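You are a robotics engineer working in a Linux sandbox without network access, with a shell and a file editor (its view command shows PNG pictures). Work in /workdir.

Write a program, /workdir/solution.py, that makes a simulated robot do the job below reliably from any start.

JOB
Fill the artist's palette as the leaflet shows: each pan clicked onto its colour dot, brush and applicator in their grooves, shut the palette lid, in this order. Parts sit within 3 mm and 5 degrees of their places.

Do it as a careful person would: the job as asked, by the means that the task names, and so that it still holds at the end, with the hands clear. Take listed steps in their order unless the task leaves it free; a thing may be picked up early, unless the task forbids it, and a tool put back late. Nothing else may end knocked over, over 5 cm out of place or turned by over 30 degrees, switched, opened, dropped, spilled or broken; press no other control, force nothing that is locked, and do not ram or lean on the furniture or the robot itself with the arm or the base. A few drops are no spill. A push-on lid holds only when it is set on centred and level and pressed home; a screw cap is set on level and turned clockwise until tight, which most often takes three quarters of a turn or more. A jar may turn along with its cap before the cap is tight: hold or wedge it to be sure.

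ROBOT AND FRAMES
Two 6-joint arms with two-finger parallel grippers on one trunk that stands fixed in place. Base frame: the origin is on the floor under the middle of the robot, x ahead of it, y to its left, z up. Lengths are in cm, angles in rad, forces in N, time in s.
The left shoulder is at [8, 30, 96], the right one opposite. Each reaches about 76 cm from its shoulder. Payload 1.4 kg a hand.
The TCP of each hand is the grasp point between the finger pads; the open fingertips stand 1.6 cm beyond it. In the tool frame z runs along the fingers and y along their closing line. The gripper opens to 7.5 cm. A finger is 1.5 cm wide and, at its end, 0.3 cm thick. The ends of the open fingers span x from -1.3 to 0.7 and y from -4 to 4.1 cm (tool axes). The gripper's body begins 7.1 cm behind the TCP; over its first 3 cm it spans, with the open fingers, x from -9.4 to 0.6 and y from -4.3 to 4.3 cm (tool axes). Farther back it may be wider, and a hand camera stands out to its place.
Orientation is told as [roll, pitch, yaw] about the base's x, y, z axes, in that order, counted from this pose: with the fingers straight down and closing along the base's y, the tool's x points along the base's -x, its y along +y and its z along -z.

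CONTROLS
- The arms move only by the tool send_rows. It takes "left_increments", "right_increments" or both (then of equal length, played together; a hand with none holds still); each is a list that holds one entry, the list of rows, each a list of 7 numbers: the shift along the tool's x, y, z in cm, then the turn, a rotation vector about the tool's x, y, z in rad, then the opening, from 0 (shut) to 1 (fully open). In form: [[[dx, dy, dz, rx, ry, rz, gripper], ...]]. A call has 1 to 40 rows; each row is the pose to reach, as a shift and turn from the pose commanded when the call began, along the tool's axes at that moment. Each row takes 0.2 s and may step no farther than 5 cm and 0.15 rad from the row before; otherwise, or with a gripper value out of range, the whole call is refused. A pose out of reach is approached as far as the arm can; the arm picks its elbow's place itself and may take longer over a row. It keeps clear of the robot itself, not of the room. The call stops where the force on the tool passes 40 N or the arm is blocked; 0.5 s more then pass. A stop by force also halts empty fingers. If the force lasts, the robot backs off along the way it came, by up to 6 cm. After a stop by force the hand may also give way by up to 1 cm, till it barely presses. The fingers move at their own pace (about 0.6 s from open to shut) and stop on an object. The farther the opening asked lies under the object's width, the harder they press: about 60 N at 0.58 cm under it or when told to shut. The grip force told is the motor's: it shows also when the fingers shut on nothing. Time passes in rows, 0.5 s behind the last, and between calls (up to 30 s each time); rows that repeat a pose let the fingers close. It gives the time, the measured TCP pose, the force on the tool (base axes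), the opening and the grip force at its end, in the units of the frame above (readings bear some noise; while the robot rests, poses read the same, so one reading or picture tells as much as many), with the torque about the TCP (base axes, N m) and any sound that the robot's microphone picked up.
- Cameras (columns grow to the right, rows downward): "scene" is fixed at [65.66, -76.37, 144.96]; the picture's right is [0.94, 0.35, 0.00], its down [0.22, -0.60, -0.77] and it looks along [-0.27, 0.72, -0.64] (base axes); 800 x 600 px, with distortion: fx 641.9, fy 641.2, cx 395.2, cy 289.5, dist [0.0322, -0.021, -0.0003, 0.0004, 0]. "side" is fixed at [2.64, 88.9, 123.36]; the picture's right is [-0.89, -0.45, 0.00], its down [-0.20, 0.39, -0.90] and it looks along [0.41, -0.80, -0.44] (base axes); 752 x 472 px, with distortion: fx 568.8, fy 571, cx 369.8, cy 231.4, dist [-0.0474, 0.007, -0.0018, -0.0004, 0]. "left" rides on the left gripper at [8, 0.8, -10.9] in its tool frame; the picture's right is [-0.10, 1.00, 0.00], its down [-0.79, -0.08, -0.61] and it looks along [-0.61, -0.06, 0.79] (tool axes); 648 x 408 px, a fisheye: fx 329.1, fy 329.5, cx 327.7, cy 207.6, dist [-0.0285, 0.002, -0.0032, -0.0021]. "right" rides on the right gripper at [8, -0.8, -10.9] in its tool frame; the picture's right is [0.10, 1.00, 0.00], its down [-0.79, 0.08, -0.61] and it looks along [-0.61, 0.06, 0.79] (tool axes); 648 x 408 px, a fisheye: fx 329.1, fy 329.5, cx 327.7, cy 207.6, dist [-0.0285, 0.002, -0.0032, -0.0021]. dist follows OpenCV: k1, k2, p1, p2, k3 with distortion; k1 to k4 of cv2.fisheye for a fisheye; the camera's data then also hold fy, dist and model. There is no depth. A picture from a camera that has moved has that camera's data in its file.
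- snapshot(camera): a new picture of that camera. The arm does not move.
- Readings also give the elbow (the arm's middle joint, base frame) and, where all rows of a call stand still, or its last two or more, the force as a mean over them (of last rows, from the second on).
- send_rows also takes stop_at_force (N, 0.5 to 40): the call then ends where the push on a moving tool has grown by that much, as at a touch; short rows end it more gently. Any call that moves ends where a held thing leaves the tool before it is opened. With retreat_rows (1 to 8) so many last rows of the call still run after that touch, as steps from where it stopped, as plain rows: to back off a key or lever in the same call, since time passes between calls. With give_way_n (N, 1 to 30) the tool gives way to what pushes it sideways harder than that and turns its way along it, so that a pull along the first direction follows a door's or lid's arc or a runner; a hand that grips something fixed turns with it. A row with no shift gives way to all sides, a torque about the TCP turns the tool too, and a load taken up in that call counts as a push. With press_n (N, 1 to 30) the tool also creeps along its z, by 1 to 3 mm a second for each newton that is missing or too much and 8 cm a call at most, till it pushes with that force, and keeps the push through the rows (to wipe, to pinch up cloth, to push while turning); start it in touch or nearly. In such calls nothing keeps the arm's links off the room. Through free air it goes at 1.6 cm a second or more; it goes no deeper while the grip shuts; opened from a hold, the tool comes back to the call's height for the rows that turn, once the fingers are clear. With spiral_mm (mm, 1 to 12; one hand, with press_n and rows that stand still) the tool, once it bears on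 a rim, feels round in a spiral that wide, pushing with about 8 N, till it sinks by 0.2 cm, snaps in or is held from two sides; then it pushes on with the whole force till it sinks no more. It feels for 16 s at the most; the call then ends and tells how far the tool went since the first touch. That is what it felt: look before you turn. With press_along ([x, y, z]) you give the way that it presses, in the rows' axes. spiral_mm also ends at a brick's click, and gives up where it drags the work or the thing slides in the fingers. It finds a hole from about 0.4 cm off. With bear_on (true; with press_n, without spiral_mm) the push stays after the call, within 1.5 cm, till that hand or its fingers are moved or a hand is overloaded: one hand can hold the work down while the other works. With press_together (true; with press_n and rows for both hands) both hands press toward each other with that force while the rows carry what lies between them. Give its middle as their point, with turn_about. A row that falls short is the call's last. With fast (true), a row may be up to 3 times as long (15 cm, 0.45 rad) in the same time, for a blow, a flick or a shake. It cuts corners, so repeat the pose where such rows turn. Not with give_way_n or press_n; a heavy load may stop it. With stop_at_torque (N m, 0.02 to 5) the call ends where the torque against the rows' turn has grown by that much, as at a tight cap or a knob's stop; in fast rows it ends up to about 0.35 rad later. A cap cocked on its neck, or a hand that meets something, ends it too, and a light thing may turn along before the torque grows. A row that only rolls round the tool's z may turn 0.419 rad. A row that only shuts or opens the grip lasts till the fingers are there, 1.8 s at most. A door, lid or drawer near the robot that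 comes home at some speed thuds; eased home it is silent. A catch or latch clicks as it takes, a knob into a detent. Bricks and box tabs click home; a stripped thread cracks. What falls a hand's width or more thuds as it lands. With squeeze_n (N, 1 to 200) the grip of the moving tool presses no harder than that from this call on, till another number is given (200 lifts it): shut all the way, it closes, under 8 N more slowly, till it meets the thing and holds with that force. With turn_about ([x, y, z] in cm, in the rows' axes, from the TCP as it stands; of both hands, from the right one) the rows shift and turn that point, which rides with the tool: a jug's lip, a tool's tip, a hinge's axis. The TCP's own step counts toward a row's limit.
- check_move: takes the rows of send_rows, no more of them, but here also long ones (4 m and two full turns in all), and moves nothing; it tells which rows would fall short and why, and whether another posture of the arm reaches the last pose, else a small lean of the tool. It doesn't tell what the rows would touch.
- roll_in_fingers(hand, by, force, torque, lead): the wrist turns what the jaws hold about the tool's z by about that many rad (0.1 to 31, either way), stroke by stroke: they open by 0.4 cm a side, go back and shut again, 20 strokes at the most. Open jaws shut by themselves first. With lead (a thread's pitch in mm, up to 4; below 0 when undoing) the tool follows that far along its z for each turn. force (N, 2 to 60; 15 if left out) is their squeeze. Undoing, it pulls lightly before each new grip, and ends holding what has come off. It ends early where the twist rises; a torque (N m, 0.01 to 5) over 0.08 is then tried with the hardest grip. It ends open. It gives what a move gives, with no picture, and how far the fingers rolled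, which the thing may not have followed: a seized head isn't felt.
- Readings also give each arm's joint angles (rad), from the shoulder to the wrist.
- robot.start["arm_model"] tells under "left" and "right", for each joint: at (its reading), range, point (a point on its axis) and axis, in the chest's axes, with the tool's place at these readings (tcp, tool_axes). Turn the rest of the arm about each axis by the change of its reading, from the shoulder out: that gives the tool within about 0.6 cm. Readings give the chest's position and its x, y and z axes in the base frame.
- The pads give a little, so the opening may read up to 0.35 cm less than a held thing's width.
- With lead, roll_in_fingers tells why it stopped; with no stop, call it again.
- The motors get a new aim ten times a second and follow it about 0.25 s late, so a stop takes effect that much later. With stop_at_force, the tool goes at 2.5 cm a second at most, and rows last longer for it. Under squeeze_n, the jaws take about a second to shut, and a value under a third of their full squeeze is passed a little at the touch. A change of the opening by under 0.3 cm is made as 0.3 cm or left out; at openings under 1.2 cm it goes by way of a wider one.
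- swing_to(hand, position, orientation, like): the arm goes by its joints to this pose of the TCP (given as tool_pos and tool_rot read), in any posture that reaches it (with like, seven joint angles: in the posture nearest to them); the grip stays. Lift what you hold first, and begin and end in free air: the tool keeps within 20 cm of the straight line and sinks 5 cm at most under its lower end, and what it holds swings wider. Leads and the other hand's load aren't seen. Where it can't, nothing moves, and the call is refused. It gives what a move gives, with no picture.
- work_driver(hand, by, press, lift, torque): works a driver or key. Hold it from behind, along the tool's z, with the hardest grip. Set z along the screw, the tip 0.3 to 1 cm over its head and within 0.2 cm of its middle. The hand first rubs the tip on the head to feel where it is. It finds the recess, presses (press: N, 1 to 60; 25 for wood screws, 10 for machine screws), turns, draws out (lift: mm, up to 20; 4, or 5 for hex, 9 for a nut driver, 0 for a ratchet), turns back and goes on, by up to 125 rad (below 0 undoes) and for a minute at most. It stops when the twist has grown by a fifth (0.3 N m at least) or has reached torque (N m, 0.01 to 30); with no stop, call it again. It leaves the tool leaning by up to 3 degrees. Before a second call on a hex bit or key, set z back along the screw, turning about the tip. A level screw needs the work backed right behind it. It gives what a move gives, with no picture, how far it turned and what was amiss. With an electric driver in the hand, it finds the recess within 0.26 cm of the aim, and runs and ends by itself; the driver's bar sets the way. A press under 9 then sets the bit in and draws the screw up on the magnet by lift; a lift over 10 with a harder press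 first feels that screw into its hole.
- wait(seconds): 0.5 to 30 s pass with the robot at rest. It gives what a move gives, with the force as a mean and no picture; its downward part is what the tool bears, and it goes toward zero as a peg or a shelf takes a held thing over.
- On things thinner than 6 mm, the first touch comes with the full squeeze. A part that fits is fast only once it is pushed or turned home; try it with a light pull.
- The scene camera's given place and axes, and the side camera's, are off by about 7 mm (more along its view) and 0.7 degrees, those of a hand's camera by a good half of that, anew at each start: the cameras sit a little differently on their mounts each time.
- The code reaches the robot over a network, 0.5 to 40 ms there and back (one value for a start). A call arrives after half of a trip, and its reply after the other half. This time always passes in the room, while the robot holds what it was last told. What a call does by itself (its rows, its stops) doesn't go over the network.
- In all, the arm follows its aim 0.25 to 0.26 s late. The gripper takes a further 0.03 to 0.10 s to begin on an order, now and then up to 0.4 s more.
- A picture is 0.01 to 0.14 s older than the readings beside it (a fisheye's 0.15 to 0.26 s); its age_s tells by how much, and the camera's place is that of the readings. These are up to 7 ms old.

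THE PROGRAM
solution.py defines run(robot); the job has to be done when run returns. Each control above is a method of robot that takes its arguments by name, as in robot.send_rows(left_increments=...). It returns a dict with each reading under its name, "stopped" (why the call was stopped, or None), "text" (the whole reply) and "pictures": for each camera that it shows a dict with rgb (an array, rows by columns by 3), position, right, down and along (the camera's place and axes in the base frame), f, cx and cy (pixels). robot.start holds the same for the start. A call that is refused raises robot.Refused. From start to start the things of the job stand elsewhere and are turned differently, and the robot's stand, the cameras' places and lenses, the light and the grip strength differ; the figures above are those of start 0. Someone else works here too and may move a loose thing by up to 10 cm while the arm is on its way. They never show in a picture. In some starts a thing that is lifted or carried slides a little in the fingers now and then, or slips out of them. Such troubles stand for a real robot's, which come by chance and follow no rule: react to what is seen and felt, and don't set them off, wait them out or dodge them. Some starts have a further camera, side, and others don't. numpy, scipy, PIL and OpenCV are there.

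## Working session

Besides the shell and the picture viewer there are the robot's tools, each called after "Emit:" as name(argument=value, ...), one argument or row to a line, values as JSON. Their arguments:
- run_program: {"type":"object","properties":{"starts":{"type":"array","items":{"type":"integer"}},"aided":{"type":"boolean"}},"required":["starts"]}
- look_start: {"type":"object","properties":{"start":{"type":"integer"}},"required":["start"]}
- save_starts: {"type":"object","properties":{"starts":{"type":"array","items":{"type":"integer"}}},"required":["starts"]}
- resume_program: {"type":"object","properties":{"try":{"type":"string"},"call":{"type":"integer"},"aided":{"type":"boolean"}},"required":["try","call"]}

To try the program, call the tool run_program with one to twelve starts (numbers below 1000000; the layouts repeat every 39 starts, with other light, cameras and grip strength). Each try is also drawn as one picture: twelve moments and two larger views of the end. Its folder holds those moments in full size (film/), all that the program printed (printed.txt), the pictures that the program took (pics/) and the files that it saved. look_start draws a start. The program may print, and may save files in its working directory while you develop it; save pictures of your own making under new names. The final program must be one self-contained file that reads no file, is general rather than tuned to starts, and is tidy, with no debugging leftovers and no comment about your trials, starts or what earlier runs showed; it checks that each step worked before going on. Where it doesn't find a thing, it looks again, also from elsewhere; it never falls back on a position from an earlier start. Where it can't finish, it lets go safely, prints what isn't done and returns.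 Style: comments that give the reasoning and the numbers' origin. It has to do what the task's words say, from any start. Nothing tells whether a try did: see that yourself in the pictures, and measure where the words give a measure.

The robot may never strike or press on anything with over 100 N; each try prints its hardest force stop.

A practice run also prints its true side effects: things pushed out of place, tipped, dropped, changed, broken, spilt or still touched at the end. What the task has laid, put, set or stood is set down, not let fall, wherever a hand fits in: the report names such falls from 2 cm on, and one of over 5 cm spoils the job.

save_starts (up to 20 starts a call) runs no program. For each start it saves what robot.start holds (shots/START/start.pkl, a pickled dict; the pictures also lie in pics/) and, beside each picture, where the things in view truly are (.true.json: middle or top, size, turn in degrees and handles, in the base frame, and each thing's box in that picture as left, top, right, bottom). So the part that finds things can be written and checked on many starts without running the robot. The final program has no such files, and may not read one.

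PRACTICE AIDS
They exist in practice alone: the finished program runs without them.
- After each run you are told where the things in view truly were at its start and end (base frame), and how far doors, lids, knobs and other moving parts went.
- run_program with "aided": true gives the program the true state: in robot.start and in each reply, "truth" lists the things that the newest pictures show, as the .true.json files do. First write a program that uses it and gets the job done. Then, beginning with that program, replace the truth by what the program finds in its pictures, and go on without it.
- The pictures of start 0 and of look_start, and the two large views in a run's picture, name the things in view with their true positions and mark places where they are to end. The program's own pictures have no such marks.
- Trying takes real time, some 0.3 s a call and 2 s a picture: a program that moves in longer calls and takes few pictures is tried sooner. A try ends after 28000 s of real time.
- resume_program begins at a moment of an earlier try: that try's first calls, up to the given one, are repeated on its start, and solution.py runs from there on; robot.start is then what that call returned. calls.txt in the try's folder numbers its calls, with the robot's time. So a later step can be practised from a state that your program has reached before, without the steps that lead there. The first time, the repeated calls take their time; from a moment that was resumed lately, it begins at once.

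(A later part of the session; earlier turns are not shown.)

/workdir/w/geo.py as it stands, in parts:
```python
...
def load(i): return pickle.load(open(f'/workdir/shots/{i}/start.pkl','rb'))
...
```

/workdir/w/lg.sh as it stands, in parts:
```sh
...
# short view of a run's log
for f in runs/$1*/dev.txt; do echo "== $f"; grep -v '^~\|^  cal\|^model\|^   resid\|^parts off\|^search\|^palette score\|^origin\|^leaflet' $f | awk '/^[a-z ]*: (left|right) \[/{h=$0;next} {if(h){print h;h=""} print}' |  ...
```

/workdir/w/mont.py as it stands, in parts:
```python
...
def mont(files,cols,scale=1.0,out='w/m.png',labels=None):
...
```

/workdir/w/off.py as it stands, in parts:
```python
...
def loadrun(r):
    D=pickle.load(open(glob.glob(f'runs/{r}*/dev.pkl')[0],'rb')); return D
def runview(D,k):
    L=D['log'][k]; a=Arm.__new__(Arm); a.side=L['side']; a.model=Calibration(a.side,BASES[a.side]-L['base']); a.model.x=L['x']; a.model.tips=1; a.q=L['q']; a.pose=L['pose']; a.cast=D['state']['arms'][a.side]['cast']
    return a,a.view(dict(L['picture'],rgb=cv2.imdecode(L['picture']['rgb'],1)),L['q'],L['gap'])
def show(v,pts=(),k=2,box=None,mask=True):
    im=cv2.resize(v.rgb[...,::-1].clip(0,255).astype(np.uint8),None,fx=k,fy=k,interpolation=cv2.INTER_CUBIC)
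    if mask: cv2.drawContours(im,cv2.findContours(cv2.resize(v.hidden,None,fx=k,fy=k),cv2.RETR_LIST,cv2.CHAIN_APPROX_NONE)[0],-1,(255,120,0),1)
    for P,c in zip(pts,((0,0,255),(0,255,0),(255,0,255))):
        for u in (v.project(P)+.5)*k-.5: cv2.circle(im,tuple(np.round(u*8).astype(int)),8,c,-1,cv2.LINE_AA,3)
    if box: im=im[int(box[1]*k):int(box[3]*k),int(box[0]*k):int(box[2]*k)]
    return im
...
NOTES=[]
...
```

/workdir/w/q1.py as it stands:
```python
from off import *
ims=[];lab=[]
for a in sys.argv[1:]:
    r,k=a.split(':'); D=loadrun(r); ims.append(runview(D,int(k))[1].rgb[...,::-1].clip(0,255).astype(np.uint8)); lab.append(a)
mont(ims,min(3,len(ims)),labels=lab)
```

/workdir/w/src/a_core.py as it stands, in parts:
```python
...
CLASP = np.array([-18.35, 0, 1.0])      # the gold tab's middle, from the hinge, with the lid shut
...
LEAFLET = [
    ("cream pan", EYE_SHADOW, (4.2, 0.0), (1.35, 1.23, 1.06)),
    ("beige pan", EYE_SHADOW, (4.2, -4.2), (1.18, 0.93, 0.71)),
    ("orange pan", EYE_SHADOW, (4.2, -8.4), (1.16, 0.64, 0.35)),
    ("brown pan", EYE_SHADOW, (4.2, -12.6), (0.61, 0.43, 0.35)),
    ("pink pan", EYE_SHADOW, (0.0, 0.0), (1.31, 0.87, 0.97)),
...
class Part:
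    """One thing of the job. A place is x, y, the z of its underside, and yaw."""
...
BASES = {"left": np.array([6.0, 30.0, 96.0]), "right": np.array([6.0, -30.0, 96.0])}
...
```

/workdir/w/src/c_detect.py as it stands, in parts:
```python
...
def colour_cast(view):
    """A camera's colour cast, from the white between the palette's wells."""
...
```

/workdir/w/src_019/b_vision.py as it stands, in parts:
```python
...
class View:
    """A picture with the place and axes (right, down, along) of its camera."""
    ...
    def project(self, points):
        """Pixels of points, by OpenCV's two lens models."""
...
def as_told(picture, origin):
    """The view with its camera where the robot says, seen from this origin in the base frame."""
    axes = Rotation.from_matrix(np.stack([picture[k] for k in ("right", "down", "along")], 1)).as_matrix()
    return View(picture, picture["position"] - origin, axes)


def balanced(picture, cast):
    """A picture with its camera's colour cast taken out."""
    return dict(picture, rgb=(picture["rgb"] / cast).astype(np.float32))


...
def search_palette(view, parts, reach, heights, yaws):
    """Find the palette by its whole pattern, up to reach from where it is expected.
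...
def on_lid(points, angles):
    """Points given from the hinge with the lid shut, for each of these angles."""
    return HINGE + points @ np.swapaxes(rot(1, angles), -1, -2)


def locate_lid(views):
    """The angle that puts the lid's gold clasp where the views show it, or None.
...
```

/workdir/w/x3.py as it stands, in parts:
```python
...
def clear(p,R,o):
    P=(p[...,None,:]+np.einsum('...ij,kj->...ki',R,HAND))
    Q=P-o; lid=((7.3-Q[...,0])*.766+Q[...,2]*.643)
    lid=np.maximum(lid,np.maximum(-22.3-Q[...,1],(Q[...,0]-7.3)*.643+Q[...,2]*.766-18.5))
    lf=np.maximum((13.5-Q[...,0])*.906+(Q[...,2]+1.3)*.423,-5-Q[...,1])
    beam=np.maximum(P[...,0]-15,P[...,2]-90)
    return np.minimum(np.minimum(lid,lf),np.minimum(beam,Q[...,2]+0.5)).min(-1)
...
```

Emit:
run_program(
  starts=[146,65,62,75,128,144,49,59],
  aided=true,
)

```text
start 146: the program ran to its end; ended at 2204 s after 830 calls; force stops 0; side effects: none; picture: runs/022_start146/film.png
truly, at the start (base frame, cm): palette brush middle [56.9, 34.4, 74.6], turned -69.0 degrees; shadow applicator middle [55.0, 48.8, 74.5], turned 174.0 degrees; cream eye shadow pan middle [49.9, 21.0, 74.5], turned -145.0 degrees; beige eye shadow pan middle [38.9, -29.7, 74.5], turned 24.0 degrees; orange eye shadow pan middle [63.7, 26.3, 74.5], turned -154.0 degrees; brown eye shadow pan middle [54.0, -23.7, 74.5], turned 74.0 degrees; pink eye shadow pan middle [33.4, 5.5, 74.5], turned 159.0 degrees; red eye shadow pan middle [38.0, 22.1, 74.5], turned -92.0 degrees; purple eye shadow pan middle [47.9, -19.6, 74.5], turned 104.0 degrees; black eye shadow pan middle [46.5, 34.8, 74.5], turned -149.0 degrees; yellow eye shadow pan middle [42.0, -17.5, 74.5], turned -93.0 degrees;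 green eye shadow pan middle [34.8, 33.4, 74.5], turned 104.0 degrees; teal eye shadow pan middle [40.3, -23.6, 74.5], turned 6.0 degrees; blue eye shadow pan middle [45.2, 29.1, 74.5], turned -51.0 degrees; pink blusher pan middle [74.3, -11.2, 74.5], turned -160.0 degrees; orange blusher pan middle [73.5, -18.1, 74.5], turned 40.0 degrees
truly, at the end (base frame, cm): palette brush middle [56.9, 34.4, 74.6], turned -69.0 degrees; shadow applicator middle [55.0, 48.8, 74.5], turned 174.0 degrees; cream eye shadow pan middle [57.5, 14.9, 75.5], turned 153.0 degrees; beige eye shadow pan middle [57.5, 10.7, 75.5], turned 9.0 degrees; orange eye shadow pan middle [57.5, 6.5, 75.5], turned 175.0 degrees; brown eye shadow pan middle [57.5, 2.3, 75.5], turned 128.0 degrees; pink eye shadow pan middle [53.3, 14.9, 75.5], turned -99.0 degrees; red eye shadow pan middle [53.3, 10.7, 75.5], turned 161.0 degrees; purple eye shadow pan middle [53.3, 6.5, 75.5], turned 59.0 degrees; black eye shadow pan middle [53.3, 2.3, 75.5], turned -60.0 degrees; yellow eye shadow pan middle [49.1, 14.9, 75.5], turned -18.0 degrees; green eye shadow pan middle [49.1, 10.7, 75.5], turned 73.0 degrees; teal eye shadow pan middle [49.1, 6.5, 75.5], turned 154.0 degrees; blue eye shadow pan middle [49.1, 2.3, 75.5], turned 171.0 degrees; pink blusher pan middle [74.9, -11.5, 74.5], turned -164.0 degrees; orange blusher pan middle [72.8, -18.7, 74.5], turned 52.0 degrees
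brown pan: the left arm did not get there: stopped in row 10 (left hand): the arm was blocked (hand on something outside); the commanded pose is now the measured one
pink blusher: it lies out of reach
pink blusher: the lid has fallen shut
pink blusher: the lid has fallen shut
pink blusher: the lid has fallen shut
pink blusher: the lid has fallen shut
pink blusher: the lid has fallen shut
orange blusher: the lid has fallen shut
orange blusher: the lid has fallen shut
orange blusher: the lid has fallen shut
orange blusher: the lid has fallen shut
orange blusher: the lid has fallen shut
orange blusher: the lid has fallen shut
brown blusher: the lid has fallen shut
brown blusher: the lid has fallen shut
brown blusher: the lid has fallen shut
brown blusher: the lid has fallen shut
brown blusher: the lid has fallen shut
brown blusher: the lid has fallen shut
pink blusher: the lid has fallen shut
pink blusher: the lid has fallen shut
pink blusher: it lies out of reach
pink blusher: the lid has fallen shut
pink blusher: it lies out of reach
pink blusher: it lies out of reach
orange blusher: the lid has fallen shut
orange blusher: the lid has fallen shut
orange blusher: the lid has fallen shut
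orange blusher: the lid has fallen shut
orange blusher: the lid has fallen shut
orange blusher: the lid has fallen shut
brown blusher: the lid has fallen shut
brown blusher: the lid has fallen shut
brown blusher: the lid has fallen shut
brown blusher: the lid has fallen shut
brown blusher: the lid has fallen shut
brown blusher: the lid has fallen shut
stopped: the palette is not full
Not done: the pink blusher is not in its place; the orange blusher is not in its place; the brown blusher is not in its place; the brush is not in its place; the applicator is not in its place; the lid is not shut

start 65: the program ran to its end; ended at 1849 s after 798 calls; force stops 0; side effects: none; picture: runs/022_start65/film.png
truly, at the start (base frame, cm): palette brush middle [44.3, 50.3, 74.6], turned -35.0 degrees; shadow applicator middle [59.7, 22.4, 74.5], turned 165.0 degrees; cream eye shadow pan middle [32.6, 13.8, 74.5], turned 127.0 degrees; beige eye shadow pan middle [50.5, -14.8, 74.5], turned -124.0 degrees; orange eye shadow pan middle [39.9, 29.3, 74.5], turned 63.0 degrees; brown eye shadow pan middle [49.2, -24.7, 74.5], turned -49.0 degrees; pink eye shadow pan middle [70.0, -35.5, 74.5], turned -75.0 degrees; red eye shadow pan middle [37.5, 36.3, 74.5], turned -97.0 degrees; purple eye shadow pan middle [74.2, -7.9, 74.5], turned 8.0 degrees; black eye shadow pan middle [49.1, 26.6, 74.5], turned 127.0 degrees; yellow eye shadow pan middle [72.5, 0.4, 74.5], turned -139.0 degrees; green eye shadow pan middle [53.5, 34.9, 74.5], turned 155.0 degrees; teal eye shadow pan middle [67.7, -18.1, 74.5], turned 102.0 degrees; blue eye shadow pan middle [53.5, 42.8, 74.5], turned 88.0 degrees; pink blusher pan middle [36.3, -5.8, 74.5], turned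 122.0 degrees; orange blusher pan middle [57.8, -29.5, 74.5], turned -116.0 degrees
truly, at the end (base frame, cm): palette brush middle [44.3, 50.3, 74.6], turned -35.0 degrees; shadow applicator middle [59.7, 22.4, 74.5], turned 165.0 degrees; cream eye shadow pan middle [57.6, 14.9, 75.5], turned 34.0 degrees; beige eye shadow pan middle [57.6, 10.7, 75.5], turned 169.0 degrees; orange eye shadow pan middle [57.6, 6.5, 75.5], turned -87.0 degrees; brown eye shadow pan middle [57.6, 2.3, 75.5], turned -33.0 degrees; pink eye shadow pan middle [53.4, 14.9, 75.5], turned -94.0 degrees; red eye shadow pan middle [53.4, 10.7, 75.5], turned 127.0 degrees; purple eye shadow pan middle [53.4, 6.5, 75.5], turned -66.0 degrees; black eye shadow pan middle [53.4, 2.3, 75.5], turned 21.0 degrees; yellow eye shadow pan middle [74.4, 4.4, 74.5], turned -141.0 degrees; green eye shadow pan middle [49.2, 10.7, 75.5], turned 110.0 degrees; teal eye shadow pan middle [49.2, 6.5, 75.5], turned 70.0 degrees; blue eye shadow pan middle [49.2, 2.3, 75.5], turned 12.0 degrees; pink blusher pan middle [57.6, -3.6, 75.5], turned -90.0 degrees; orange blusher pan middle [53.4, -3.6, 75.5], turned 90.0 degrees
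yellow pan: it lies out of reach
yellow pan: it lies out of reach
yellow pan: it lies out of reach
yellow pan: it lies out of reach
yellow pan: it lies out of reach
yellow pan: it lies out of reach
yellow pan: it lies out of reach
yellow pan: it lies out of reach
yellow pan: it lies out of reach
yellow pan: it lies out of reach
yellow pan: it lies out of reach
yellow pan: it lies out of reach
stopped: the palette is not full
Not done: the yellow pan is not in its place; the brush is not in its place; the applicator is not in its place; the lid is not shut

start 62: the program ran to its end; ended at 1793 s after 821 calls; force stops 0; side effects: none; picture: runs/022_start62/film.png
truly, at the start (base frame, cm): palette brush middle [45.7, 51.5, 74.6], turned 41.0 degrees; shadow applicator middle [27.8, 28.5, 74.5], turned 94.0 degrees; cream eye shadow pan middle [32.4, 34.4, 74.5], turned 93.0 degrees; beige eye shadow pan middle [66.6, -7.2, 74.5], turned -161.0 degrees; orange eye shadow pan middle [39.6, 35.6, 74.5], turned -78.0 degrees; brown eye shadow pan middle [52.4, -23.6, 74.5], turned 26.0 degrees; pink eye shadow pan middle [30.4, -7.4, 74.5], turned 120.0 degrees; red eye shadow pan middle [23.1, 26.8, 74.5], turned -104.0 degrees; purple eye shadow pan middle [40.0, -10.5, 74.5], turned 17.0 degrees; black eye shadow pan middle [50.0, 31.2, 74.5], turned 135.0 degrees; yellow eye shadow pan middle [26.9, -19.3, 74.5], turned -55.0 degrees; green eye shadow pan middle [49.9, 36.6, 74.5], turned 82.0 degrees; teal eye shadow pan middle [58.0, -2.7, 74.5], turned -86.0 degrees; blue eye shadow pan middle [25.6, 41.1, 74.5], turned 55.0 degrees; pink blusher pan middle [26.3, -0.9, 74.5], turned 132.0 degrees; orange blusher pan middle [64.9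, 2.6, 74.5], turned -21.0 degrees
truly, at the end (base frame, cm): palette brush middle [35.1, 19.6, 75.5], turned -90.0 degrees; shadow applicator middle [35.1, 7.4, 75.4], turned -90.0 degrees; cream eye shadow pan middle [47.6, 24.8, 75.5], turned 18.0 degrees; beige eye shadow pan middle [47.6, 20.6, 75.5], turned -71.0 degrees; orange eye shadow pan middle [47.5, 16.4, 75.5], turned -154.0 degrees; brown eye shadow pan middle [47.5, 12.2, 75.5], turned -49.0 degrees; pink eye shadow pan middle [43.4, 24.8, 75.5], turned 166.0 degrees; red eye shadow pan middle [43.4, 20.6, 75.5], turned -179.0 degrees; purple eye shadow pan middle [43.3, 16.4, 75.5], turned -58.0 degrees; black eye shadow pan middle [43.3, 12.2, 75.5], turned 45.0 degrees; yellow eye shadow pan middle [39.2, 24.9, 75.5], turned -115.0 degrees; green eye shadow pan middle [39.2, 20.7, 75.5], turned 51.0 degrees; teal eye shadow pan middle [39.1, 16.5, 75.5], turned -177.0 degrees; blue eye shadow pan middle [39.1, 12.3, 75.5], turned -19.0 degrees; pink blusher pan middle [47.5, 6.3, 75.5], turned -90.0 degrees; orange blusher pan middle [43.3, 6.3, 75.5], turned -90.0 degrees
brown blusher: the right arm did not get there: stopped in row 12 (right hand): the arm was blocked (hand on something outside); the commanded pose is now the measured one
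The palette is filled and shut.

start 75: the program ran to its end; ended at 106 s after 47 calls; force stops 0; side effects: none; picture: runs/022_start75/film.png
truly, at the start (base frame, cm): palette brush middle [57.3, 46.6, 74.6], turned -175.0 degrees; shadow applicator middle [46.9, 17.9, 74.5], turned -178.0 degrees; cream eye shadow pan middle [36.5, 8.9, 74.5], turned -159.0 degrees; beige eye shadow pan middle [70.3, -23.1, 74.5], turned -13.0 degrees; orange eye shadow pan middle [39.7, 30.0, 74.5], turned 7.0 degrees; brown eye shadow pan middle [32.7, -20.3, 74.5], turned 116.0 degrees; pink eye shadow pan middle [44.8, -43.7, 74.5], turned -106.0 degrees; red eye shadow pan middle [60.7, 24.9, 74.5], turned -108.0 degrees; purple eye shadow pan middle [66.3, -11.6, 74.5], turned -113.0 degrees; black eye shadow pan middle [50.4, 23.6, 74.5], turned 17.0 degrees; yellow eye shadow pan middle [51.3, -24.2, 74.5], turned -63.0 degrees; green eye shadow pan middle [37.0, 18.7, 74.5], turned 20.0 degrees; teal eye shadow pan middle [36.4, -13.7, 74.5], turned -82.0 degrees; blue eye shadow pan middle [35.9, 1.9, 74.5], turned 1.0 degrees; pink blusher pan middle [44.3, -25.2, 74.5], turned 84.0 degrees; orange blusher pan middle [54.3, -30.4, 74.5], turned 30.0 degrees
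truly, at the end (base frame, cm): palette brush middle [57.3, 46.6, 74.6], turned -175.0 degrees; shadow applicator middle [46.9, 17.9, 74.5], turned -178.0 degrees; cream eye shadow pan middle [36.5, 8.9, 74.5], turned -159.0 degrees; beige eye shadow pan middle [70.3, -23.1, 74.5], turned -13.0 degrees; orange eye shadow pan middle [39.7, 30.0, 74.5], turned 7.0 degrees; brown eye shadow pan middle [32.7, -20.3, 74.5], turned 116.0 degrees; pink eye shadow pan middle [44.8, -43.7, 74.5], turned -106.0 degrees; red eye shadow pan middle [60.7, 24.9, 74.5], turned -108.0 degrees; purple eye shadow pan middle [66.3, -11.6, 74.5], turned -113.0 degrees; black eye shadow pan middle [50.4, 23.6, 74.5], turned 17.0 degrees; yellow eye shadow pan middle [51.3, -24.2, 74.5], turned -63.0 degrees; green eye shadow pan middle [37.0, 18.7, 74.5], turned 20.0 degrees; teal eye shadow pan middle [36.4, -13.7, 74.5], turned -82.0 degrees; blue eye shadow pan middle [35.9, 1.9, 74.5], turned 1.0 degrees; pink blusher pan middle [44.3, -25.2, 74.5], turned 84.0 degrees; orange blusher pan middle [54.3, -30.4, 74.5], turned 30.0 degrees
stopped: the right arm did not get there: row 1 (row 1: joint 4 at its end (1 is at the shoulder); short by 0.4 cm and 0.017 rad)
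Not done: the cream pan is not in its place; the beige pan is not in its place; the orange pan is not in its place; the brown pan is not in its place; the pink pan is not in its place; the red pan is not in its place; the purple pan is not in its place; the black pan is not in its place; the yellow pan is not in its place; the green pan is not in its place; the teal pan is not in its place; the blue pan is not in its place; the pink blusher is not in its place; the orange blusher is not in its place; the brown blusher is not in its place; the brush is not in its place; the applicator is not in its place; the lid is not shut

start 128: the program ran to its end; ended at 1809 s after 822 calls; force stops 0; side effects: none; picture: runs/022_start128/film.png
truly, at the start (base frame, cm): palette brush middle [44.9, 40.8, 74.6], turned 8.0 degrees; shadow applicator middle [60.3, 36.9, 74.5], turned -92.0 degrees; cream eye shadow pan middle [43.3, 35.8, 74.5], turned 146.0 degrees; beige eye shadow pan middle [34.1, 1.3, 74.5], turned 56.0 degrees; orange eye shadow pan middle [56.1, 43.9, 74.5], turned -12.0 degrees; brown eye shadow pan middle [71.6, -26.5, 74.5], turned 119.0 degrees; pink eye shadow pan middle [61.0, -19.1, 74.5], turned 74.0 degrees; red eye shadow pan middle [65.3, 31.6, 74.5], turned -69.0 degrees; purple eye shadow pan middle [35.9, 9.7, 74.5], turned -132.0 degrees; black eye shadow pan middle [48.7, 53.8, 74.5], turned 86.0 degrees; yellow eye shadow pan middle [34.5, -19.7, 74.5], turned -4.0 degrees; green eye shadow pan middle [32.2, 40.8, 74.5], turned 3.0 degrees; teal eye shadow pan middle [48.1, -15.0, 74.5], turned -119.0 degrees; blue eye shadow pan middle [69.6, 18.3, 74.5], turned 5.0 degrees; pink blusher pan middle [66.3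, -1.2, 74.5], turned 0.0 degrees; orange blusher pan middle [37.9, -12.3, 74.5], turned -18.0 degrees
truly, at the end (base frame, cm): palette brush middle [45.0, 19.5, 75.5], turned -90.0 degrees; shadow applicator middle [45.1, 7.5, 75.4], turned 90.0 degrees; cream eye shadow pan middle [57.5, 24.9, 75.5], turned 40.0 degrees; beige eye shadow pan middle [57.5, 20.7, 75.5], turned -3.0 degrees; orange eye shadow pan middle [57.5, 16.5, 75.5], turned -71.0 degrees; brown eye shadow pan middle [57.5, 12.3, 75.5], turned 60.0 degrees; pink eye shadow pan middle [53.3, 24.9, 75.5], turned 120.0 degrees; red eye shadow pan middle [53.3, 20.7, 75.5], turned -118.0 degrees; purple eye shadow pan middle [53.3, 16.5, 75.5], turned -131.0 degrees; black eye shadow pan middle [53.3, 12.3, 75.5], turned -19.0 degrees; yellow eye shadow pan middle [49.1, 24.8, 75.5], turned -94.0 degrees; green eye shadow pan middle [49.1, 20.6, 75.5], turned -42.0 degrees; teal eye shadow pan middle [49.1, 16.4, 75.5], turned -74.0 degrees; blue eye shadow pan middle [49.1, 12.2, 75.5], turned -24.0 degrees; pink blusher pan middle [57.6, 6.4, 75.5], turned -90.0 degrees; orange blusher pan middle [53.4, 6.4, 75.5], turned 90.0 degrees
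The palette is filled and shut.

start 144: the program ran to its end; ended at 1385 s after 650 calls; force stops 0; side effects: none; picture: runs/022_start144/film.png
truly, at the start (base frame, cm): palette brush middle [46.7, 50.9, 74.6], turned -144.0 degrees; shadow applicator middle [52.9, 39.6, 74.5], turned 170.0 degrees; cream eye shadow pan middle [37.1, 50.9, 74.5], turned -74.0 degrees; beige eye shadow pan middle [52.8, -15.5, 74.5], turned -82.0 degrees; orange eye shadow pan middle [55.8, 52.2, 74.5], turned -35.0 degrees; brown eye shadow pan middle [29.6, 3.5, 74.5], turned -43.0 degrees; pink eye shadow pan middle [39.3, -21.3, 74.5], turned 168.0 degrees; red eye shadow pan middle [44.8, 61.4, 74.5], turned -36.0 degrees; purple eye shadow pan middle [68.3, 8.9, 74.5], turned -105.0 degrees; black eye shadow pan middle [36.3, 41.6, 74.5], turned -31.0 degrees; yellow eye shadow pan middle [37.1, -5.1, 74.5], turned 168.0 degrees; green eye shadow pan middle [35.4, 35.2, 74.5], turned 40.0 degrees; teal eye shadow pan middle [31.5, 18.5, 74.5], turned -74.0 degrees; blue eye shadow pan middle [54.7, 33.2, 74.5], turned -83.0 degrees; pink blusher pan middle [48.2, -5.5, 74.5], turned 125.0 degrees; orange blusher pan middle [60.4, -12.0, 74.5], turned -143.0 degrees
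truly, at the end (base frame, cm): palette brush middle [40.1, 19.6, 75.5], turned -90.0 degrees; shadow applicator middle [40.1, 7.4, 75.4], turned -90.0 degrees; cream eye shadow pan middle [52.5, 24.9, 75.5], turned -164.0 degrees; beige eye shadow pan middle [52.5, 20.7, 75.5], turned -52.0 degrees; orange eye shadow pan middle [52.5, 16.5, 75.5], turned -34.0 degrees; brown eye shadow pan middle [52.5, 12.3, 75.5], turned 62.0 degrees; pink eye shadow pan middle [48.3, 24.9, 75.5], turned -102.0 degrees; red eye shadow pan middle [48.3, 20.7, 75.5], turned -36.0 degrees; purple eye shadow pan middle [48.3, 16.5, 75.5], turned -103.0 degrees; black eye shadow pan middle [48.3, 12.3, 75.5], turned -91.0 degrees; yellow eye shadow pan middle [44.1, 24.9, 75.5], turned -162.0 degrees; green eye shadow pan middle [44.1, 20.7, 75.5], turned 11.0 degrees; teal eye shadow pan middle [44.1, 16.5, 75.5], turned -74.0 degrees; blue eye shadow pan middle [44.1, 12.3, 75.5], turned -143.0 degrees; pink blusher pan middle [52.5, 6.4, 75.5], turned -89.0 degrees; orange blusher pan middle [48.3, 6.4, 75.5], turned 90.0 degrees
The palette is filled and shut.

start 49: the program ran to its end; ended at 1591 s after 740 calls; force stops 0; side effects: none; picture: runs/022_start49/film.png
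truly, at the start (base frame, cm): palette brush middle [51.0, 34.4, 74.6], turned 36.0 degrees; shadow applicator middle [34.7, 30.4, 74.5], turned -75.0 degrees; cream eye shadow pan middle [50.2, 26.5, 74.5], turned 175.0 degrees; beige eye shadow pan middle [35.4, -37.2, 74.5], turned -117.0 degrees; orange eye shadow pan middle [35.8, 45.6, 74.5], turned 140.0 degrees; brown eye shadow pan middle [46.5, -32.4, 74.5], turned -14.0 degrees; pink eye shadow pan middle [42.4, -18.9, 74.5], turned -142.0 degrees; red eye shadow pan middle [29.3, -12.2, 74.5], turned 140.0 degrees; purple eye shadow pan middle [66.0, -16.4, 74.5], turned -72.0 degrees; black eye shadow pan middle [28.9, 46.3, 74.5], turned 69.0 degrees; yellow eye shadow pan middle [48.3, -40.1, 74.5], turned -153.0 degrees; green eye shadow pan middle [60.7, 4.3, 74.5], turned 33.0 degrees; teal eye shadow pan middle [51.3, -22.1, 74.5], turned -136.0 degrees; blue eye shadow pan middle [24.6, 6.1, 74.5], turned -40.0 degrees; pink blusher pan middle [44.1, -26.7, 74.5], turned -149.0 degrees; orange blusher pan middle [33.7, -30.2, 74.5], turned 162.0 degrees
truly, at the end (base frame, cm): palette brush middle [35.0, 4.5, 75.5], turned -90.0 degrees; shadow applicator middle [35.0, -7.5, 75.4], turned 90.0 degrees; cream eye shadow pan middle [47.5, 9.8, 75.5], turned 115.0 degrees; beige eye shadow pan middle [47.5, 5.6, 75.5], turned -177.0 degrees; orange eye shadow pan middle [47.5, 1.4, 75.5], turned 21.0 degrees; brown eye shadow pan middle [47.5, -2.8, 75.5], turned 92.0 degrees; pink eye shadow pan middle [43.3, 9.9, 75.5], turned 8.0 degrees; red eye shadow pan middle [43.3, 5.7, 75.5], turned 125.0 degrees; purple eye shadow pan middle [43.3, 1.5, 75.5], turned -117.0 degrees; black eye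 shadow pan middle [43.3, -2.7, 75.5], turned 145.0 degrees; yellow eye shadow pan middle [39.1, 9.9, 75.5], turned 162.0 degrees; green eye shadow pan middle [39.1, 5.7, 75.5], turned -11.0 degrees; teal eye shadow pan middle [39.1, 1.5, 75.5], turned -107.0 degrees; blue eye shadow pan middle [39.1, -2.7, 75.5], turned -56.0 degrees; pink blusher pan middle [47.4, -8.7, 75.4], turned 89.0 degrees; orange blusher pan middle [43.2, -8.6, 75.5], turned -90.0 degrees
orange blusher: the right arm did not get there: stopped in row 14 (right hand): the arm was blocked (hand on something outside); the commanded pose is now the measured one
applicator: the left arm did not get there: stopped in row 3 (left hand): the held thing left the tool; the commanded pose is now the measured one
The palette is filled and shut.

start 59: the program ran to its end; ended at 1562 s after 717 calls; force stops 0; side effects: none; picture: runs/022_start59/film.png
truly, at the start (base frame, cm): palette brush middle [59.0, 23.5, 74.6], turned -172.0 degrees; shadow applicator middle [37.5, 34.7, 74.5], turned -34.0 degrees; cream eye shadow pan middle [46.8, 42.4, 74.5], turned 35.0 degrees; beige eye shadow pan middle [34.0, -0.3, 74.5], turned -169.0 degrees; orange eye shadow pan middle [42.9, 47.8, 74.5], turned 105.0 degrees; brown eye shadow pan middle [37.5, -42.9, 74.5], turned -156.0 degrees; pink eye shadow pan middle [36.6, 15.3, 74.5], turned -44.0 degrees; red eye shadow pan middle [35.5, 27.4, 74.5], turned -129.0 degrees; purple eye shadow pan middle [74.8, -19.7, 74.5], turned -119.0 degrees; black eye shadow pan middle [45.3, 31.0, 74.5], turned -70.0 degrees; yellow eye shadow pan middle [67.5, -28.6, 74.5], turned 89.0 degrees; green eye shadow pan middle [52.1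, 35.2, 74.5], turned -62.0 degrees; teal eye shadow pan middle [53.8, -42.9, 74.5], turned -157.0 degrees; blue eye shadow pan middle [60.0, 39.9, 74.5], turned -154.0 degrees; pink blusher pan middle [59.8, -45.7, 74.5], turned -82.0 degrees; orange blusher pan middle [54.7, -35.3, 74.5], turned 59.0 degrees
truly, at the end (base frame, cm): palette brush middle [45.0, 4.5, 75.5], turned -90.0 degrees; shadow applicator middle [45.0, -7.7, 75.4], turned 89.0 degrees; cream eye shadow pan middle [57.4, 9.7, 75.5], turned -71.0 degrees; beige eye shadow pan middle [57.4, 5.5, 75.5], turned 146.0 degrees; orange eye shadow pan middle [57.4, 1.3, 75.5], turned -1.0 degrees; brown eye shadow pan middle [57.4, -2.9, 75.5], turned 24.0 degrees; pink eye shadow pan middle [53.2, 9.7, 75.5], turned 62.0 degrees; red eye shadow pan middle [53.2, 5.5, 75.5], turned -39.0 degrees; purple eye shadow pan middle [53.2, 1.3, 75.5], turned 27.0 degrees; black eye shadow pan middle [53.2, -2.9, 75.5], turned -101.0 degrees; yellow eye shadow pan middle [49.0, 9.7, 75.5], turned 150.0 degrees; green eye shadow pan middle [49.0, 5.5, 75.5], turned -17.0 degrees; teal eye shadow pan middle [49.0, 1.3, 75.5], turned -141.0 degrees; blue eye shadow pan middle [49.0, -2.9, 75.5], turned 20.0 degrees; pink blusher pan middle [57.4, -8.8, 75.5], turned 90.0 degrees; orange blusher pan middle [53.2, -8.8, 75.5], turned -90.0 degrees
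The palette is filled and shut.
```

```bash
cd /workdir && tail -12 runs/022_start75/dev.txt | cut -c1-200; echo; grep -n -v '^~\|^  cal\|^model\|^   resid\|^parts off\|^search\|^palette score\|^origin' runs/022_start146/dev.txt | sed 's/the commanded pose.*//' | awk '/pink blusher/{f=1} f&&c++<45' | cut -c1-190; grep "^model" runs/022_start146/dev.txt | cut -c1-120
```

```text
~  picture 8 t=71 real=41
  cal left [-10.94   4.7   12.39  -1.92   0.65   0.  ] off [ 0.01  0.   -0.1 ] [-0.06 -0.14  0.1 ]
~  settle err [-0.1  -0.01 -0.15  0.15] lag [ 0.04  0.19  0.13 -0.28  0.    0.15]
~  picture 9 t=78 real=45
  cal left [ -5.31 -12.42  11.14  -0.47   0.57   0.  ] off [-0.03 -0.1   0.12] [-0.39 -0.5   0.26]
model left off [ 0.31  0.62 -0.35  0.75  1.14  0.2 ] base [ 0.02  0.   -0.09] lean [ 0.12 -0.82] mount [ 0.35 -0.59  0.03] [-0.15  0.44 -0.04] sag [ 0.03 -0.01  0.4   0.72]
   resid tip [0.02 0.03 0.09] rot [0.11 0.16 0.09] tips [-0.06 -0.86 -0.93 -0.42]
~  settle err [ 0.02 -0.08  0.07  0.13] lag [ 0.14 -0.01  0.18 -0.23  0.15  0.28]
~  picture 10 t=95 real=55
  cal right [ -9.45 -21.37  18.34   1.21  -0.02   0.  ] off [-2.5   0.53 -0.18] [ 1.7  -3.15  1.38]
SETBACK stopped: the right arm did not get there: row 1 (row 1: joint 4 at its end (1 is at the shoulder); short by 0.4 cm and 0.017 rad) 
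END t=106 real=60 done 0 pictures 11

526:pink blusher: right rakes [ 21.52 -22.48  -0.63   0.55   1.04  -0.87] by [ 0.43 -2.97] lid 77
539:SETBACK pink blusher: it lies out of reach 
540:pink blusher: right rakes [ 21.19 -22.74  -0.67   0.56   0.94  -0.99] by [ 0.57 -2.95] lid 77
553:  raked, tip off [-0.25  0.67 -0.17]
561:  part off [ 0.18  0.6  -0.    0.02]
562:lid 77 to 88: left [ 4.    1.47 16.36 -1.4   1.07 -3.06]
565:  clasp 2.2 score 0.50
566:SETBACK pink blusher: the lid has fallen shut 
567:pink blusher: right rakes [ 23.47 -29.73  -0.71   0.14   0.97   1.17] by [-1.11  2.79] lid 2
580:  raked, tip off [ 0.68 -2.38 -0.24]
583:HEARD thud t=1518.2
589:  part off [ 0.67 -1.72 -0.   -0.1 ]
590:SETBACK pink blusher: the lid has fallen shut 
591:SETBACK pink blusher: the lid has fallen shut 
592:pink blusher: right rakes [ 23.89 -29.53  -0.75   0.26   1.04   1.34] by [-1.12  2.78] lid 2
605:  raked, tip off [-0.04 -0.19 -0.29]
613:  part off [-0.05  0.29 -0.   -0.21]
614:SETBACK pink blusher: the lid has fallen shut 
615:pink blusher: right rakes [ 23.28 -27.57  -0.77   0.3    1.04   1.4 ] by [-1.13  2.78] lid 2
625:  raked, tip off [ 0.21 -0.4  -0.33]
633:  part off [-0.39 -0.11  0.   -0.02]
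634:SETBACK pink blusher: the lid has fallen shut 
635:SETBACK orange blusher: the lid has fallen shut 
636:SETBACK orange blusher: the lid has fallen shut 
637:SETBACK orange blusher: the lid has fallen shut 
638:SETBACK orange blusher: the lid has fallen shut 
639:SETBACK orange blusher: the lid has fallen shut 
640:SETBACK orange blusher: the lid has fallen shut 
641:SETBACK brown blusher: the lid has fallen shut 
642:SETBACK brown blusher: the lid has fallen shut 
643:SETBACK brown blusher: the lid has fallen shut 
644:SETBACK brown blusher: the lid has fallen shut 
645:SETBACK brown blusher: the lid has fallen shut 
646:SETBACK brown blusher: the lid has fallen shut 
647:SETBACK pink blusher: the lid has fallen shut 
648:pink blusher: right rakes [ 20.59 -19.94  -0.64   0.44   1.07  -0.98] by [ 0.65 -4.96] lid 2
657:  raked, tip off [0.17 0.84 0.27]
665:  part off [ 0.4   0.88 -0.    0.13]
666:pink blusher: right rakes [ 21.25 -23.22  -0.74   0.34   0.93  -1.24] by [ 0.43 -2.97] lid 2
679:  raked, tip off [-0.16  0.86 -0.31]
687:  part off [ 0.08  0.47 -0.    0.  ]
688:pink blusher: right rakes [ 22.28 -30.88  -0.64  -0.3    1.08   0.98] by [-0.02  3.  ] lid 2
699:  raked, tip off [ 0.18 -0.26  0.41]
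707:  part off [ 0.31 -0.49 -0.   -0.06]
708:SETBACK pink blusher: the lid has fallen shut 
model left off [-0.98  0.54 -0.21  1.56 -2.92  0.57] base [ 0.5  -0.37 -0.21] lean [-0.07 -1.2 ] mount [-0.   -0.06  0.1
model right off [-0.4   0.31  0.31 -3.   -1.41 -2.65] base [-1.09 -0.1   0.14] lean [-0.17 -1.27] mount [ 0.21 -0.14  0.
```

```bash
cd /workdir && sed -n 505,566p runs/022_start146/dev.txt | grep -v "parts" | cut -c1-150 | grep -v "search" | head -60; grep -n "lid\|clasp" runs/022_start146/dev.txt | head -12 | cut -c1-140
```

```text
~  picture 94 t=1164 real=772
~  palette share 0.87 0.90
~  held at [-0.05  0.01  0.74 -0.  ] share 0.67 inhand [ 0.01 -0.   -0.    0.  ] model [-0.18  0.1   0.01] [vs truth [-0.2  -0.04 -0.01] tilt 1]
~  picture 95 t=1167 real=775
~  palette share 0.88 0.88
~  bearing at -0.42 [vs truth [-0.14 -0.05 -0.07] tilt 1]
~  held at [ 0.01 -0.    0.08 -0.  ] share 0.80 inhand [-0.    0.   -0.01  0.  ] model [-0.13  0.07  0.15] [vs truth [-0.14 -0.05 -0.07] tilt 1]
~  picture 96 t=1171 real=779
~  palette share 0.87 0.90
~  released after 4: err [ 0.02  0.01  0.   -0.  ] share 0.90 [vs truth [-0.13 -0.04 -0.05] tilt 0]
~  settle err [ 0.15 -0.08  0.12 -0.43] lag [ 0.18 -0.01  1.01 -0.68  0.16  0.  ]
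~HEARD snap t=1177.7
~  push 16 heard snap
lid 130 to 82: right [ 17.77 -20.21  11.72   1.12   1.45   0.22]
~  picture 97 t=1232 real=864
~  picture 98 t=1236 real=867
  clasp 86.0 score 0.49
lid 86 to 70: left [ 6.59  1.49 16.7  -1.43  1.31  0.21]
~  picture 99 t=1284 real=928
~  picture 100 t=1288 real=931
  clasp 75.8 score 0.48
pink blusher: right rakes [ 21.52 -22.48  -0.63   0.55   1.04  -0.87] by [ 0.43 -2.97] lid 77
~  settle err [ 0.02  0.13 -0.19  0.24] lag [-0.13  1.58 -1.36  0.86 -0.26  0.26]
~  picture 101 t=1333 real=978
~  settle err [ 0.01 -0.09 -0.22 -0.08] lag [-0.05  0.72 -0.5  -0.   -0.34  0.27]
~  picture 102 t=1354 real=999
SETBACK pink blusher: it lies out of reach 
pink blusher: right rakes [ 21.19 -22.74  -0.67   0.56   0.94  -0.99] by [ 0.57 -2.95] lid 77
~  settle err [-0.    0.04 -0.17 -0.09] lag [-0.09  0.53 -0.56  0.16 -0.31  0.14]
~  picture 103 t=1386 real=1040
~  settle err [-0.01 -0.38  0.26  0.27] lag [ 0.3   1.39 -1.42  0.56  0.13  0.65]
~  settle err [-0.21  0.18 -0.22  0.14] lag [ 0.12  1.72 -1.72  1.4   0.18  0.53]
~  settle err [-0.19 -0.13 -0.33 -0.28] lag [ 0.07  1.72 -1.72  1.72 -0.23  0.51]
~  settle err [-0.36 -0.11 -0.32  0.1 ] lag [ 0.11  1.72 -1.72  1.49 -0.05  0.52]
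~  settle err [-0.2  -0.13 -0.36  0.21] lag [ 0.18  1.17 -0.86  0.63  0.08  0.83]
~  picture 104 t=1411 real=1054
  raked, tip off [-0.25  0.67 -0.17]
~  picture 105 t=1414 real=1059
~  settle err [-0.17  0.09 -0.16 -0.6 ] lag [-0.03  0.57 -0.29  0.06 -0.02 -0.01]
~  picture 106 t=1428 real=1067
  part off [ 0.18  0.6  -0.    0.02]
lid 77 to 88: left [ 4.    1.47 16.36 -1.4   1.07 -3.06]
~  picture 107 t=1453 real=1087
~  picture 108 t=1457 real=1090
  clasp 2.2 score 0.50
SETBACK pink blusher: the lid has fallen shut 
518:lid 130 to 82: right [ 17.77 -20.21  11.72   1.12   1.45   0.22]
521:  clasp 86.0 score 0.49
522:lid 86 to 70: left [ 6.59  1.49 16.7  -1.43  1.31  0.21]
525:  clasp 75.8 score 0.48
526:pink blusher: right rakes [ 21.52 -22.48  -0.63   0.55   1.04  -0.87] by [ 0.43 -2.97] lid 77
540:pink blusher: right rakes [ 21.19 -22.74  -0.67   0.56   0.94  -0.99] by [ 0.57 -2.95] lid 77
562:lid 77 to 88: left [ 4.    1.47 16.36 -1.4   1.07 -3.06]
565:  clasp 2.2 score 0.50
566:SETBACK pink blusher: the lid has fallen shut 
567:pink blusher: right rakes [ 23.47 -29.73  -0.71   0.14   0.97   1.17] by [-1.11  2.79] lid 2
590:SETBACK pink blusher: the lid has fallen shut 
591:SETBACK pink blusher: the lid has fallen shut 
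```

```bash
cd /workdir/w && python q1.py 022_start146:103 022_start146:104 022_start146:105 022_start146:106 022_start146:107 022_start146:108; ls ../runs/022_start146/pics | grep scene | tail -40 | tr '\n' ' '; grep -n "scene" ../runs/022_start146/calls.txt | head -12
```

```text
650_scene.json 650_scene.png 654_scene.json 654_scene.png 669_scene.json 669_scene.png 672_scene.json 672_scene.png 691_scene.json 691_scene.png 694_scene.json 694_scene.png 707_scene.json 707_scene.png 710_scene.json 710_scene.png 751_scene.json 751_scene.png 754_scene.json 754_scene.png 769_scene.json 769_scene.png 772_scene.json 772_scene.png 787_scene.json 787_scene.png 790_scene.json 790_scene.png 804_scene.json 804_scene.png 807_scene.json 807_scene.png 822_scene.json 822_scene.png 825_scene.json 825_scene.png 838_scene.json 838_scene.png 841_scene.json 841_scene.png 
```

View /workdir/w/m.png

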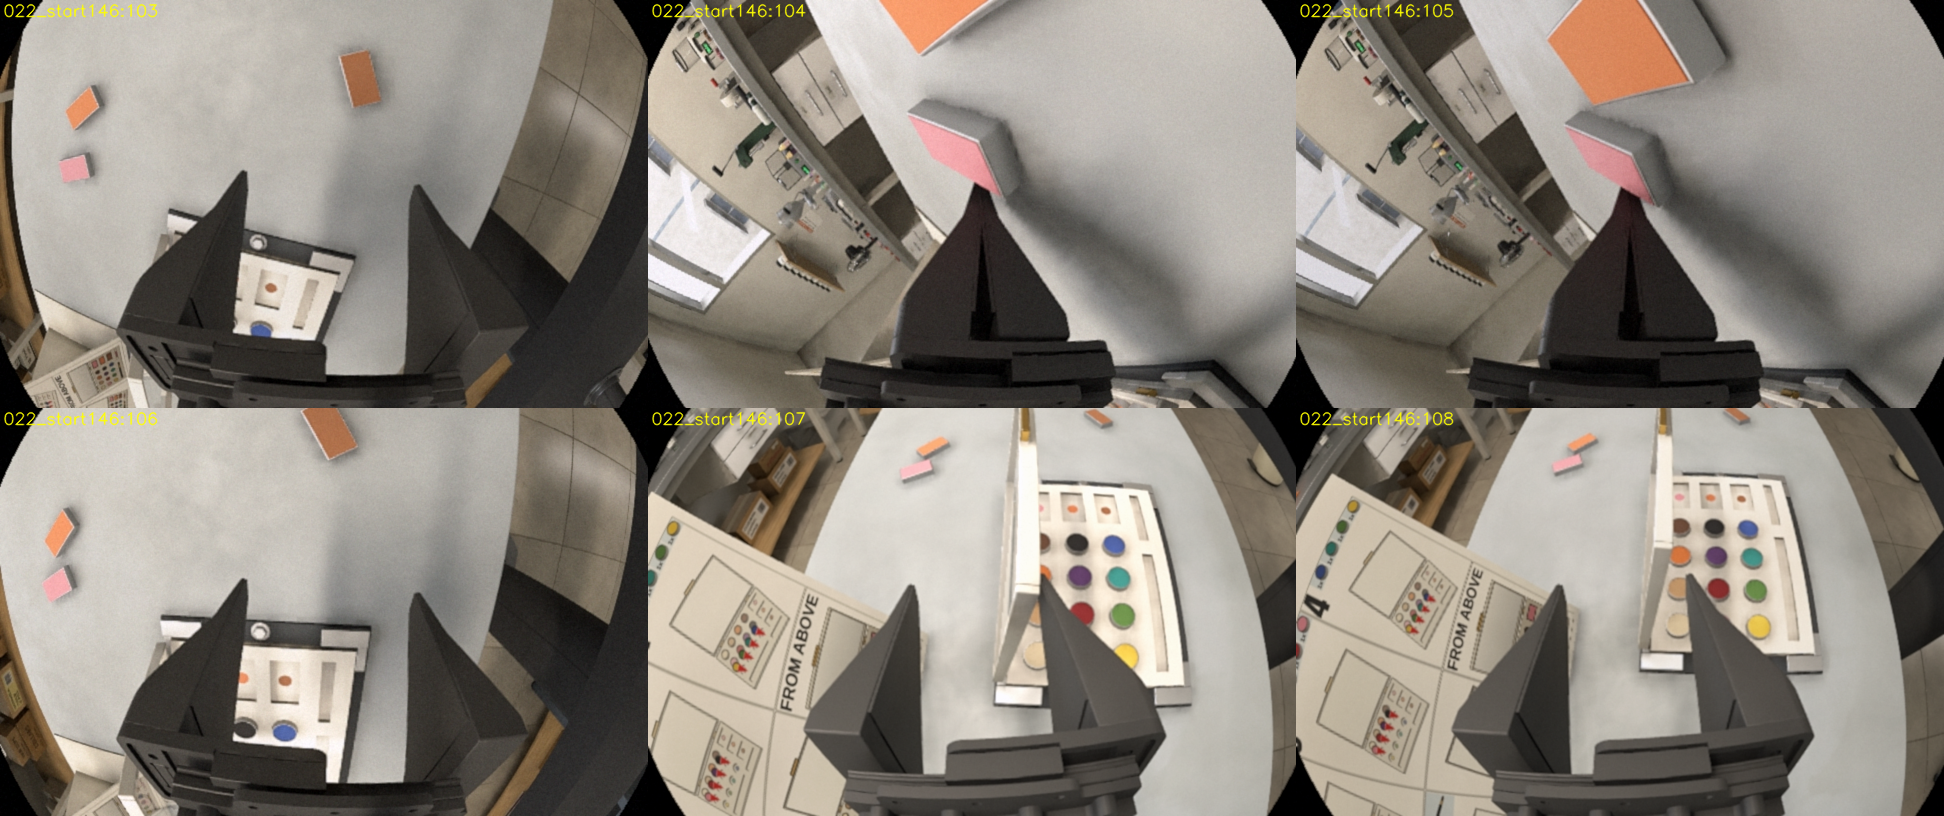

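```bash
cd /workdir/w && grep -l locate_lid q*.py; cat q17.py | head -40; sed -n '664,676p' ../runs/022_start146/calls.txt | cut -c1-100; cat ../runs/022_start146/pics/672_scene.json | head -c 600
```

```text
q11.py
q12.py
import re,glob,numpy as np
np.set_printoptions(precision=2,suppress=True,linewidth=200)
R=[]
for f in sorted(glob.glob('runs/01[5-8]*/dev.txt')):
    r=[];cur=None
    for l in open(f):
        m=re.match(r'(\w+ ?\w*): (left|right) \[(.*?)\] tilt (-?\d+)',l)
        if m: cur=(m[1],float(m[4]))
        m=re.search(r'gripped gap ([\d.]+) miss \[(.*?)\]',l)
        if m and float(m[1])>.5: r.append([cur[1],*map(float,m[2].split())])
    if r: r=np.array(r); R+=list(r); print(f[5:18],len(r),'mean',r[:,1:].mean(0),'sd',r[:,1:].std(0))
R=np.array(R); print(np.percentile(R[:,3],[2,10,25,50,75,90,98]))
for lo,hi in((-30,-5),(-5,5),(5,20),(20,33),(33,60)):
    m=(R[:,0]>=lo)&(R[:,0]<hi); print(lo,hi,m.sum(),R[m,1:].mean(0),R[m,1:].std(0))
664 1697.5 s send_rows
665 1698.3 s send_rows
666 1704.7 s send_rows
667 1705.5 s send_rows
668 1712.9 s send_rows
669 1713.6 s send_rows
670 1720.2 s send_rows
671 1721.0 s send_rows
672 1727.5 s send_rows
673 1728.2 s send_rows
674 1729.0 s send_rows
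675 1729.8 s send_rows
676 1730.5 s send_rows
{"position": [115.1, 3.04, 150.52], "right": [0.1739, 0.9848, 0.0], "down": [0.7014, -0.1239, -0.7019], "along": [-0.6912, 0.1221, -0.7123], "f": 655.9, "cx": 395.2, "cy": 289.5, "fy": 655.2, "dist": [0.0322, -0.021, -0.0003, 0.0004, 0], "model": "radial", "age_s": 0.098}
```

```bash
cd /workdir/w && cat q12.py; ls ../runs/022_start146/pics | grep png | awk -F_ '$1>=625 && $1<=660' | tr '\n' ' '; grep -n snapshot ../runs/022_start146/calls.txt | awk '$2>1440 && $2<1470'
```

```text
from off import *
V=[]
for r in runs('014_start25','014_start10','013','012'):
    D=loadrun(r)
    if len(D['log'])<20 or 'cast' not in D['state']['arms']['left']: continue
    for k in range(0,min(len(D['log']),70)):
        if k<24: D['log'][k]['x']=D['state']['arms'][D['log'][k]['side']]['x']
        v=runview(D,k)[1]; c=on_lid(CLASP+np.outer([-2,0,2],[0,1,0]),LID_OPEN)
        ray=unit(v.position-c[1])@rot(1,LID_OPEN)
        if v.shows(v.project(c)).all():
            NOTES.clear(); locate_lid([v]); n=NOTES[-1]
            u=v.project(c[1]); im=show(v,k=2,box=(max(0,u[0]-35),max(0,u[1]-30),u[0]+35,u[1]+30),mask=False)
            V.append((ray[0],im,f"{n['angle']:.0f} {n['score']:.2f}"))
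V.sort(key=lambda t:t[0]); print(len(V),V[0][0],V[-1][0]); V=V[::max(1,len(V)//60)][:66]
mont([v[1] for v in V],11,labels=[v[2] for v in V])
627_right.png 635_scene.png 636_right.png 638_scene.png 639_right.png 644_right.png 650_scene.png 651_left.png 653_left.png 654_scene.png 592:592 1452.9 s snapshot
593:593 1452.9 s snapshot
595:595 1457.0 s snapshot
596:596 1457.0 s snapshot
```

```bash
cd /workdir/w && cat > q27.py <<'E'
from off import *
import json
D=loadrun('022_start146'); S=D['state']; parts=[Part(*a) for a in LEAFLET]
o=np.mean([BASES[n]-(S['arms'][n]['base']+S['arms'][n]['x'][6:9]) for n in BASES],0)
def fixed(path,first):
    def pic(p):
        j=json.load(open(p+'.json')); return dict({k:np.array(v) if isinstance(v,list) else v for k,v in j.items()},rgb=cv2.imread(p+'.png')[...,::-1])
    v,s=search_palette(as_told(pic(first),o),parts,4,[0],[0]); return View(balanced(pic(path),colour_cast(v)),v.position,v.axes)
first=sorted(glob.glob('runs/022_start146/pics/*scene.png'))[0][:-4]
vs=[runview(D,108)[1],fixed('runs/022_start146/pics/654_scene',first)]; ims=[]
for v in vs:
    NOTES.clear(); locate_lid([v]); print(NOTES[-1])
    P=[on_lid(np.r_[CLASP+np.outer([-2,-1.2,-.4,.4,1.2,2],[0,1,0]),CLASP+[.6,0,0]+np.outer([-9,-7,-5,-3.2,3.2,5,7,9],[0,1,0])],np.radians(a)) for a in (2.2,85)]
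    u=v.project(np.concatenate(P)); c=u.mean(0)
    ims.append(show(v,P,k=3,box=(max(0,c[0]-130),max(0,c[1]-110),c[0]+130,c[1]+110),mask=False))
mont(ims,2)
E
python q27.py
```

```text
{'angle': np.float64(-0.24999999999999994), 'score': np.float64(0.0), 'rival': np.float64(0.0)}
{'angle': np.float64(1.8750000000000002), 'score': np.float64(0.5), 'rival': np.float64(0.5)}
```

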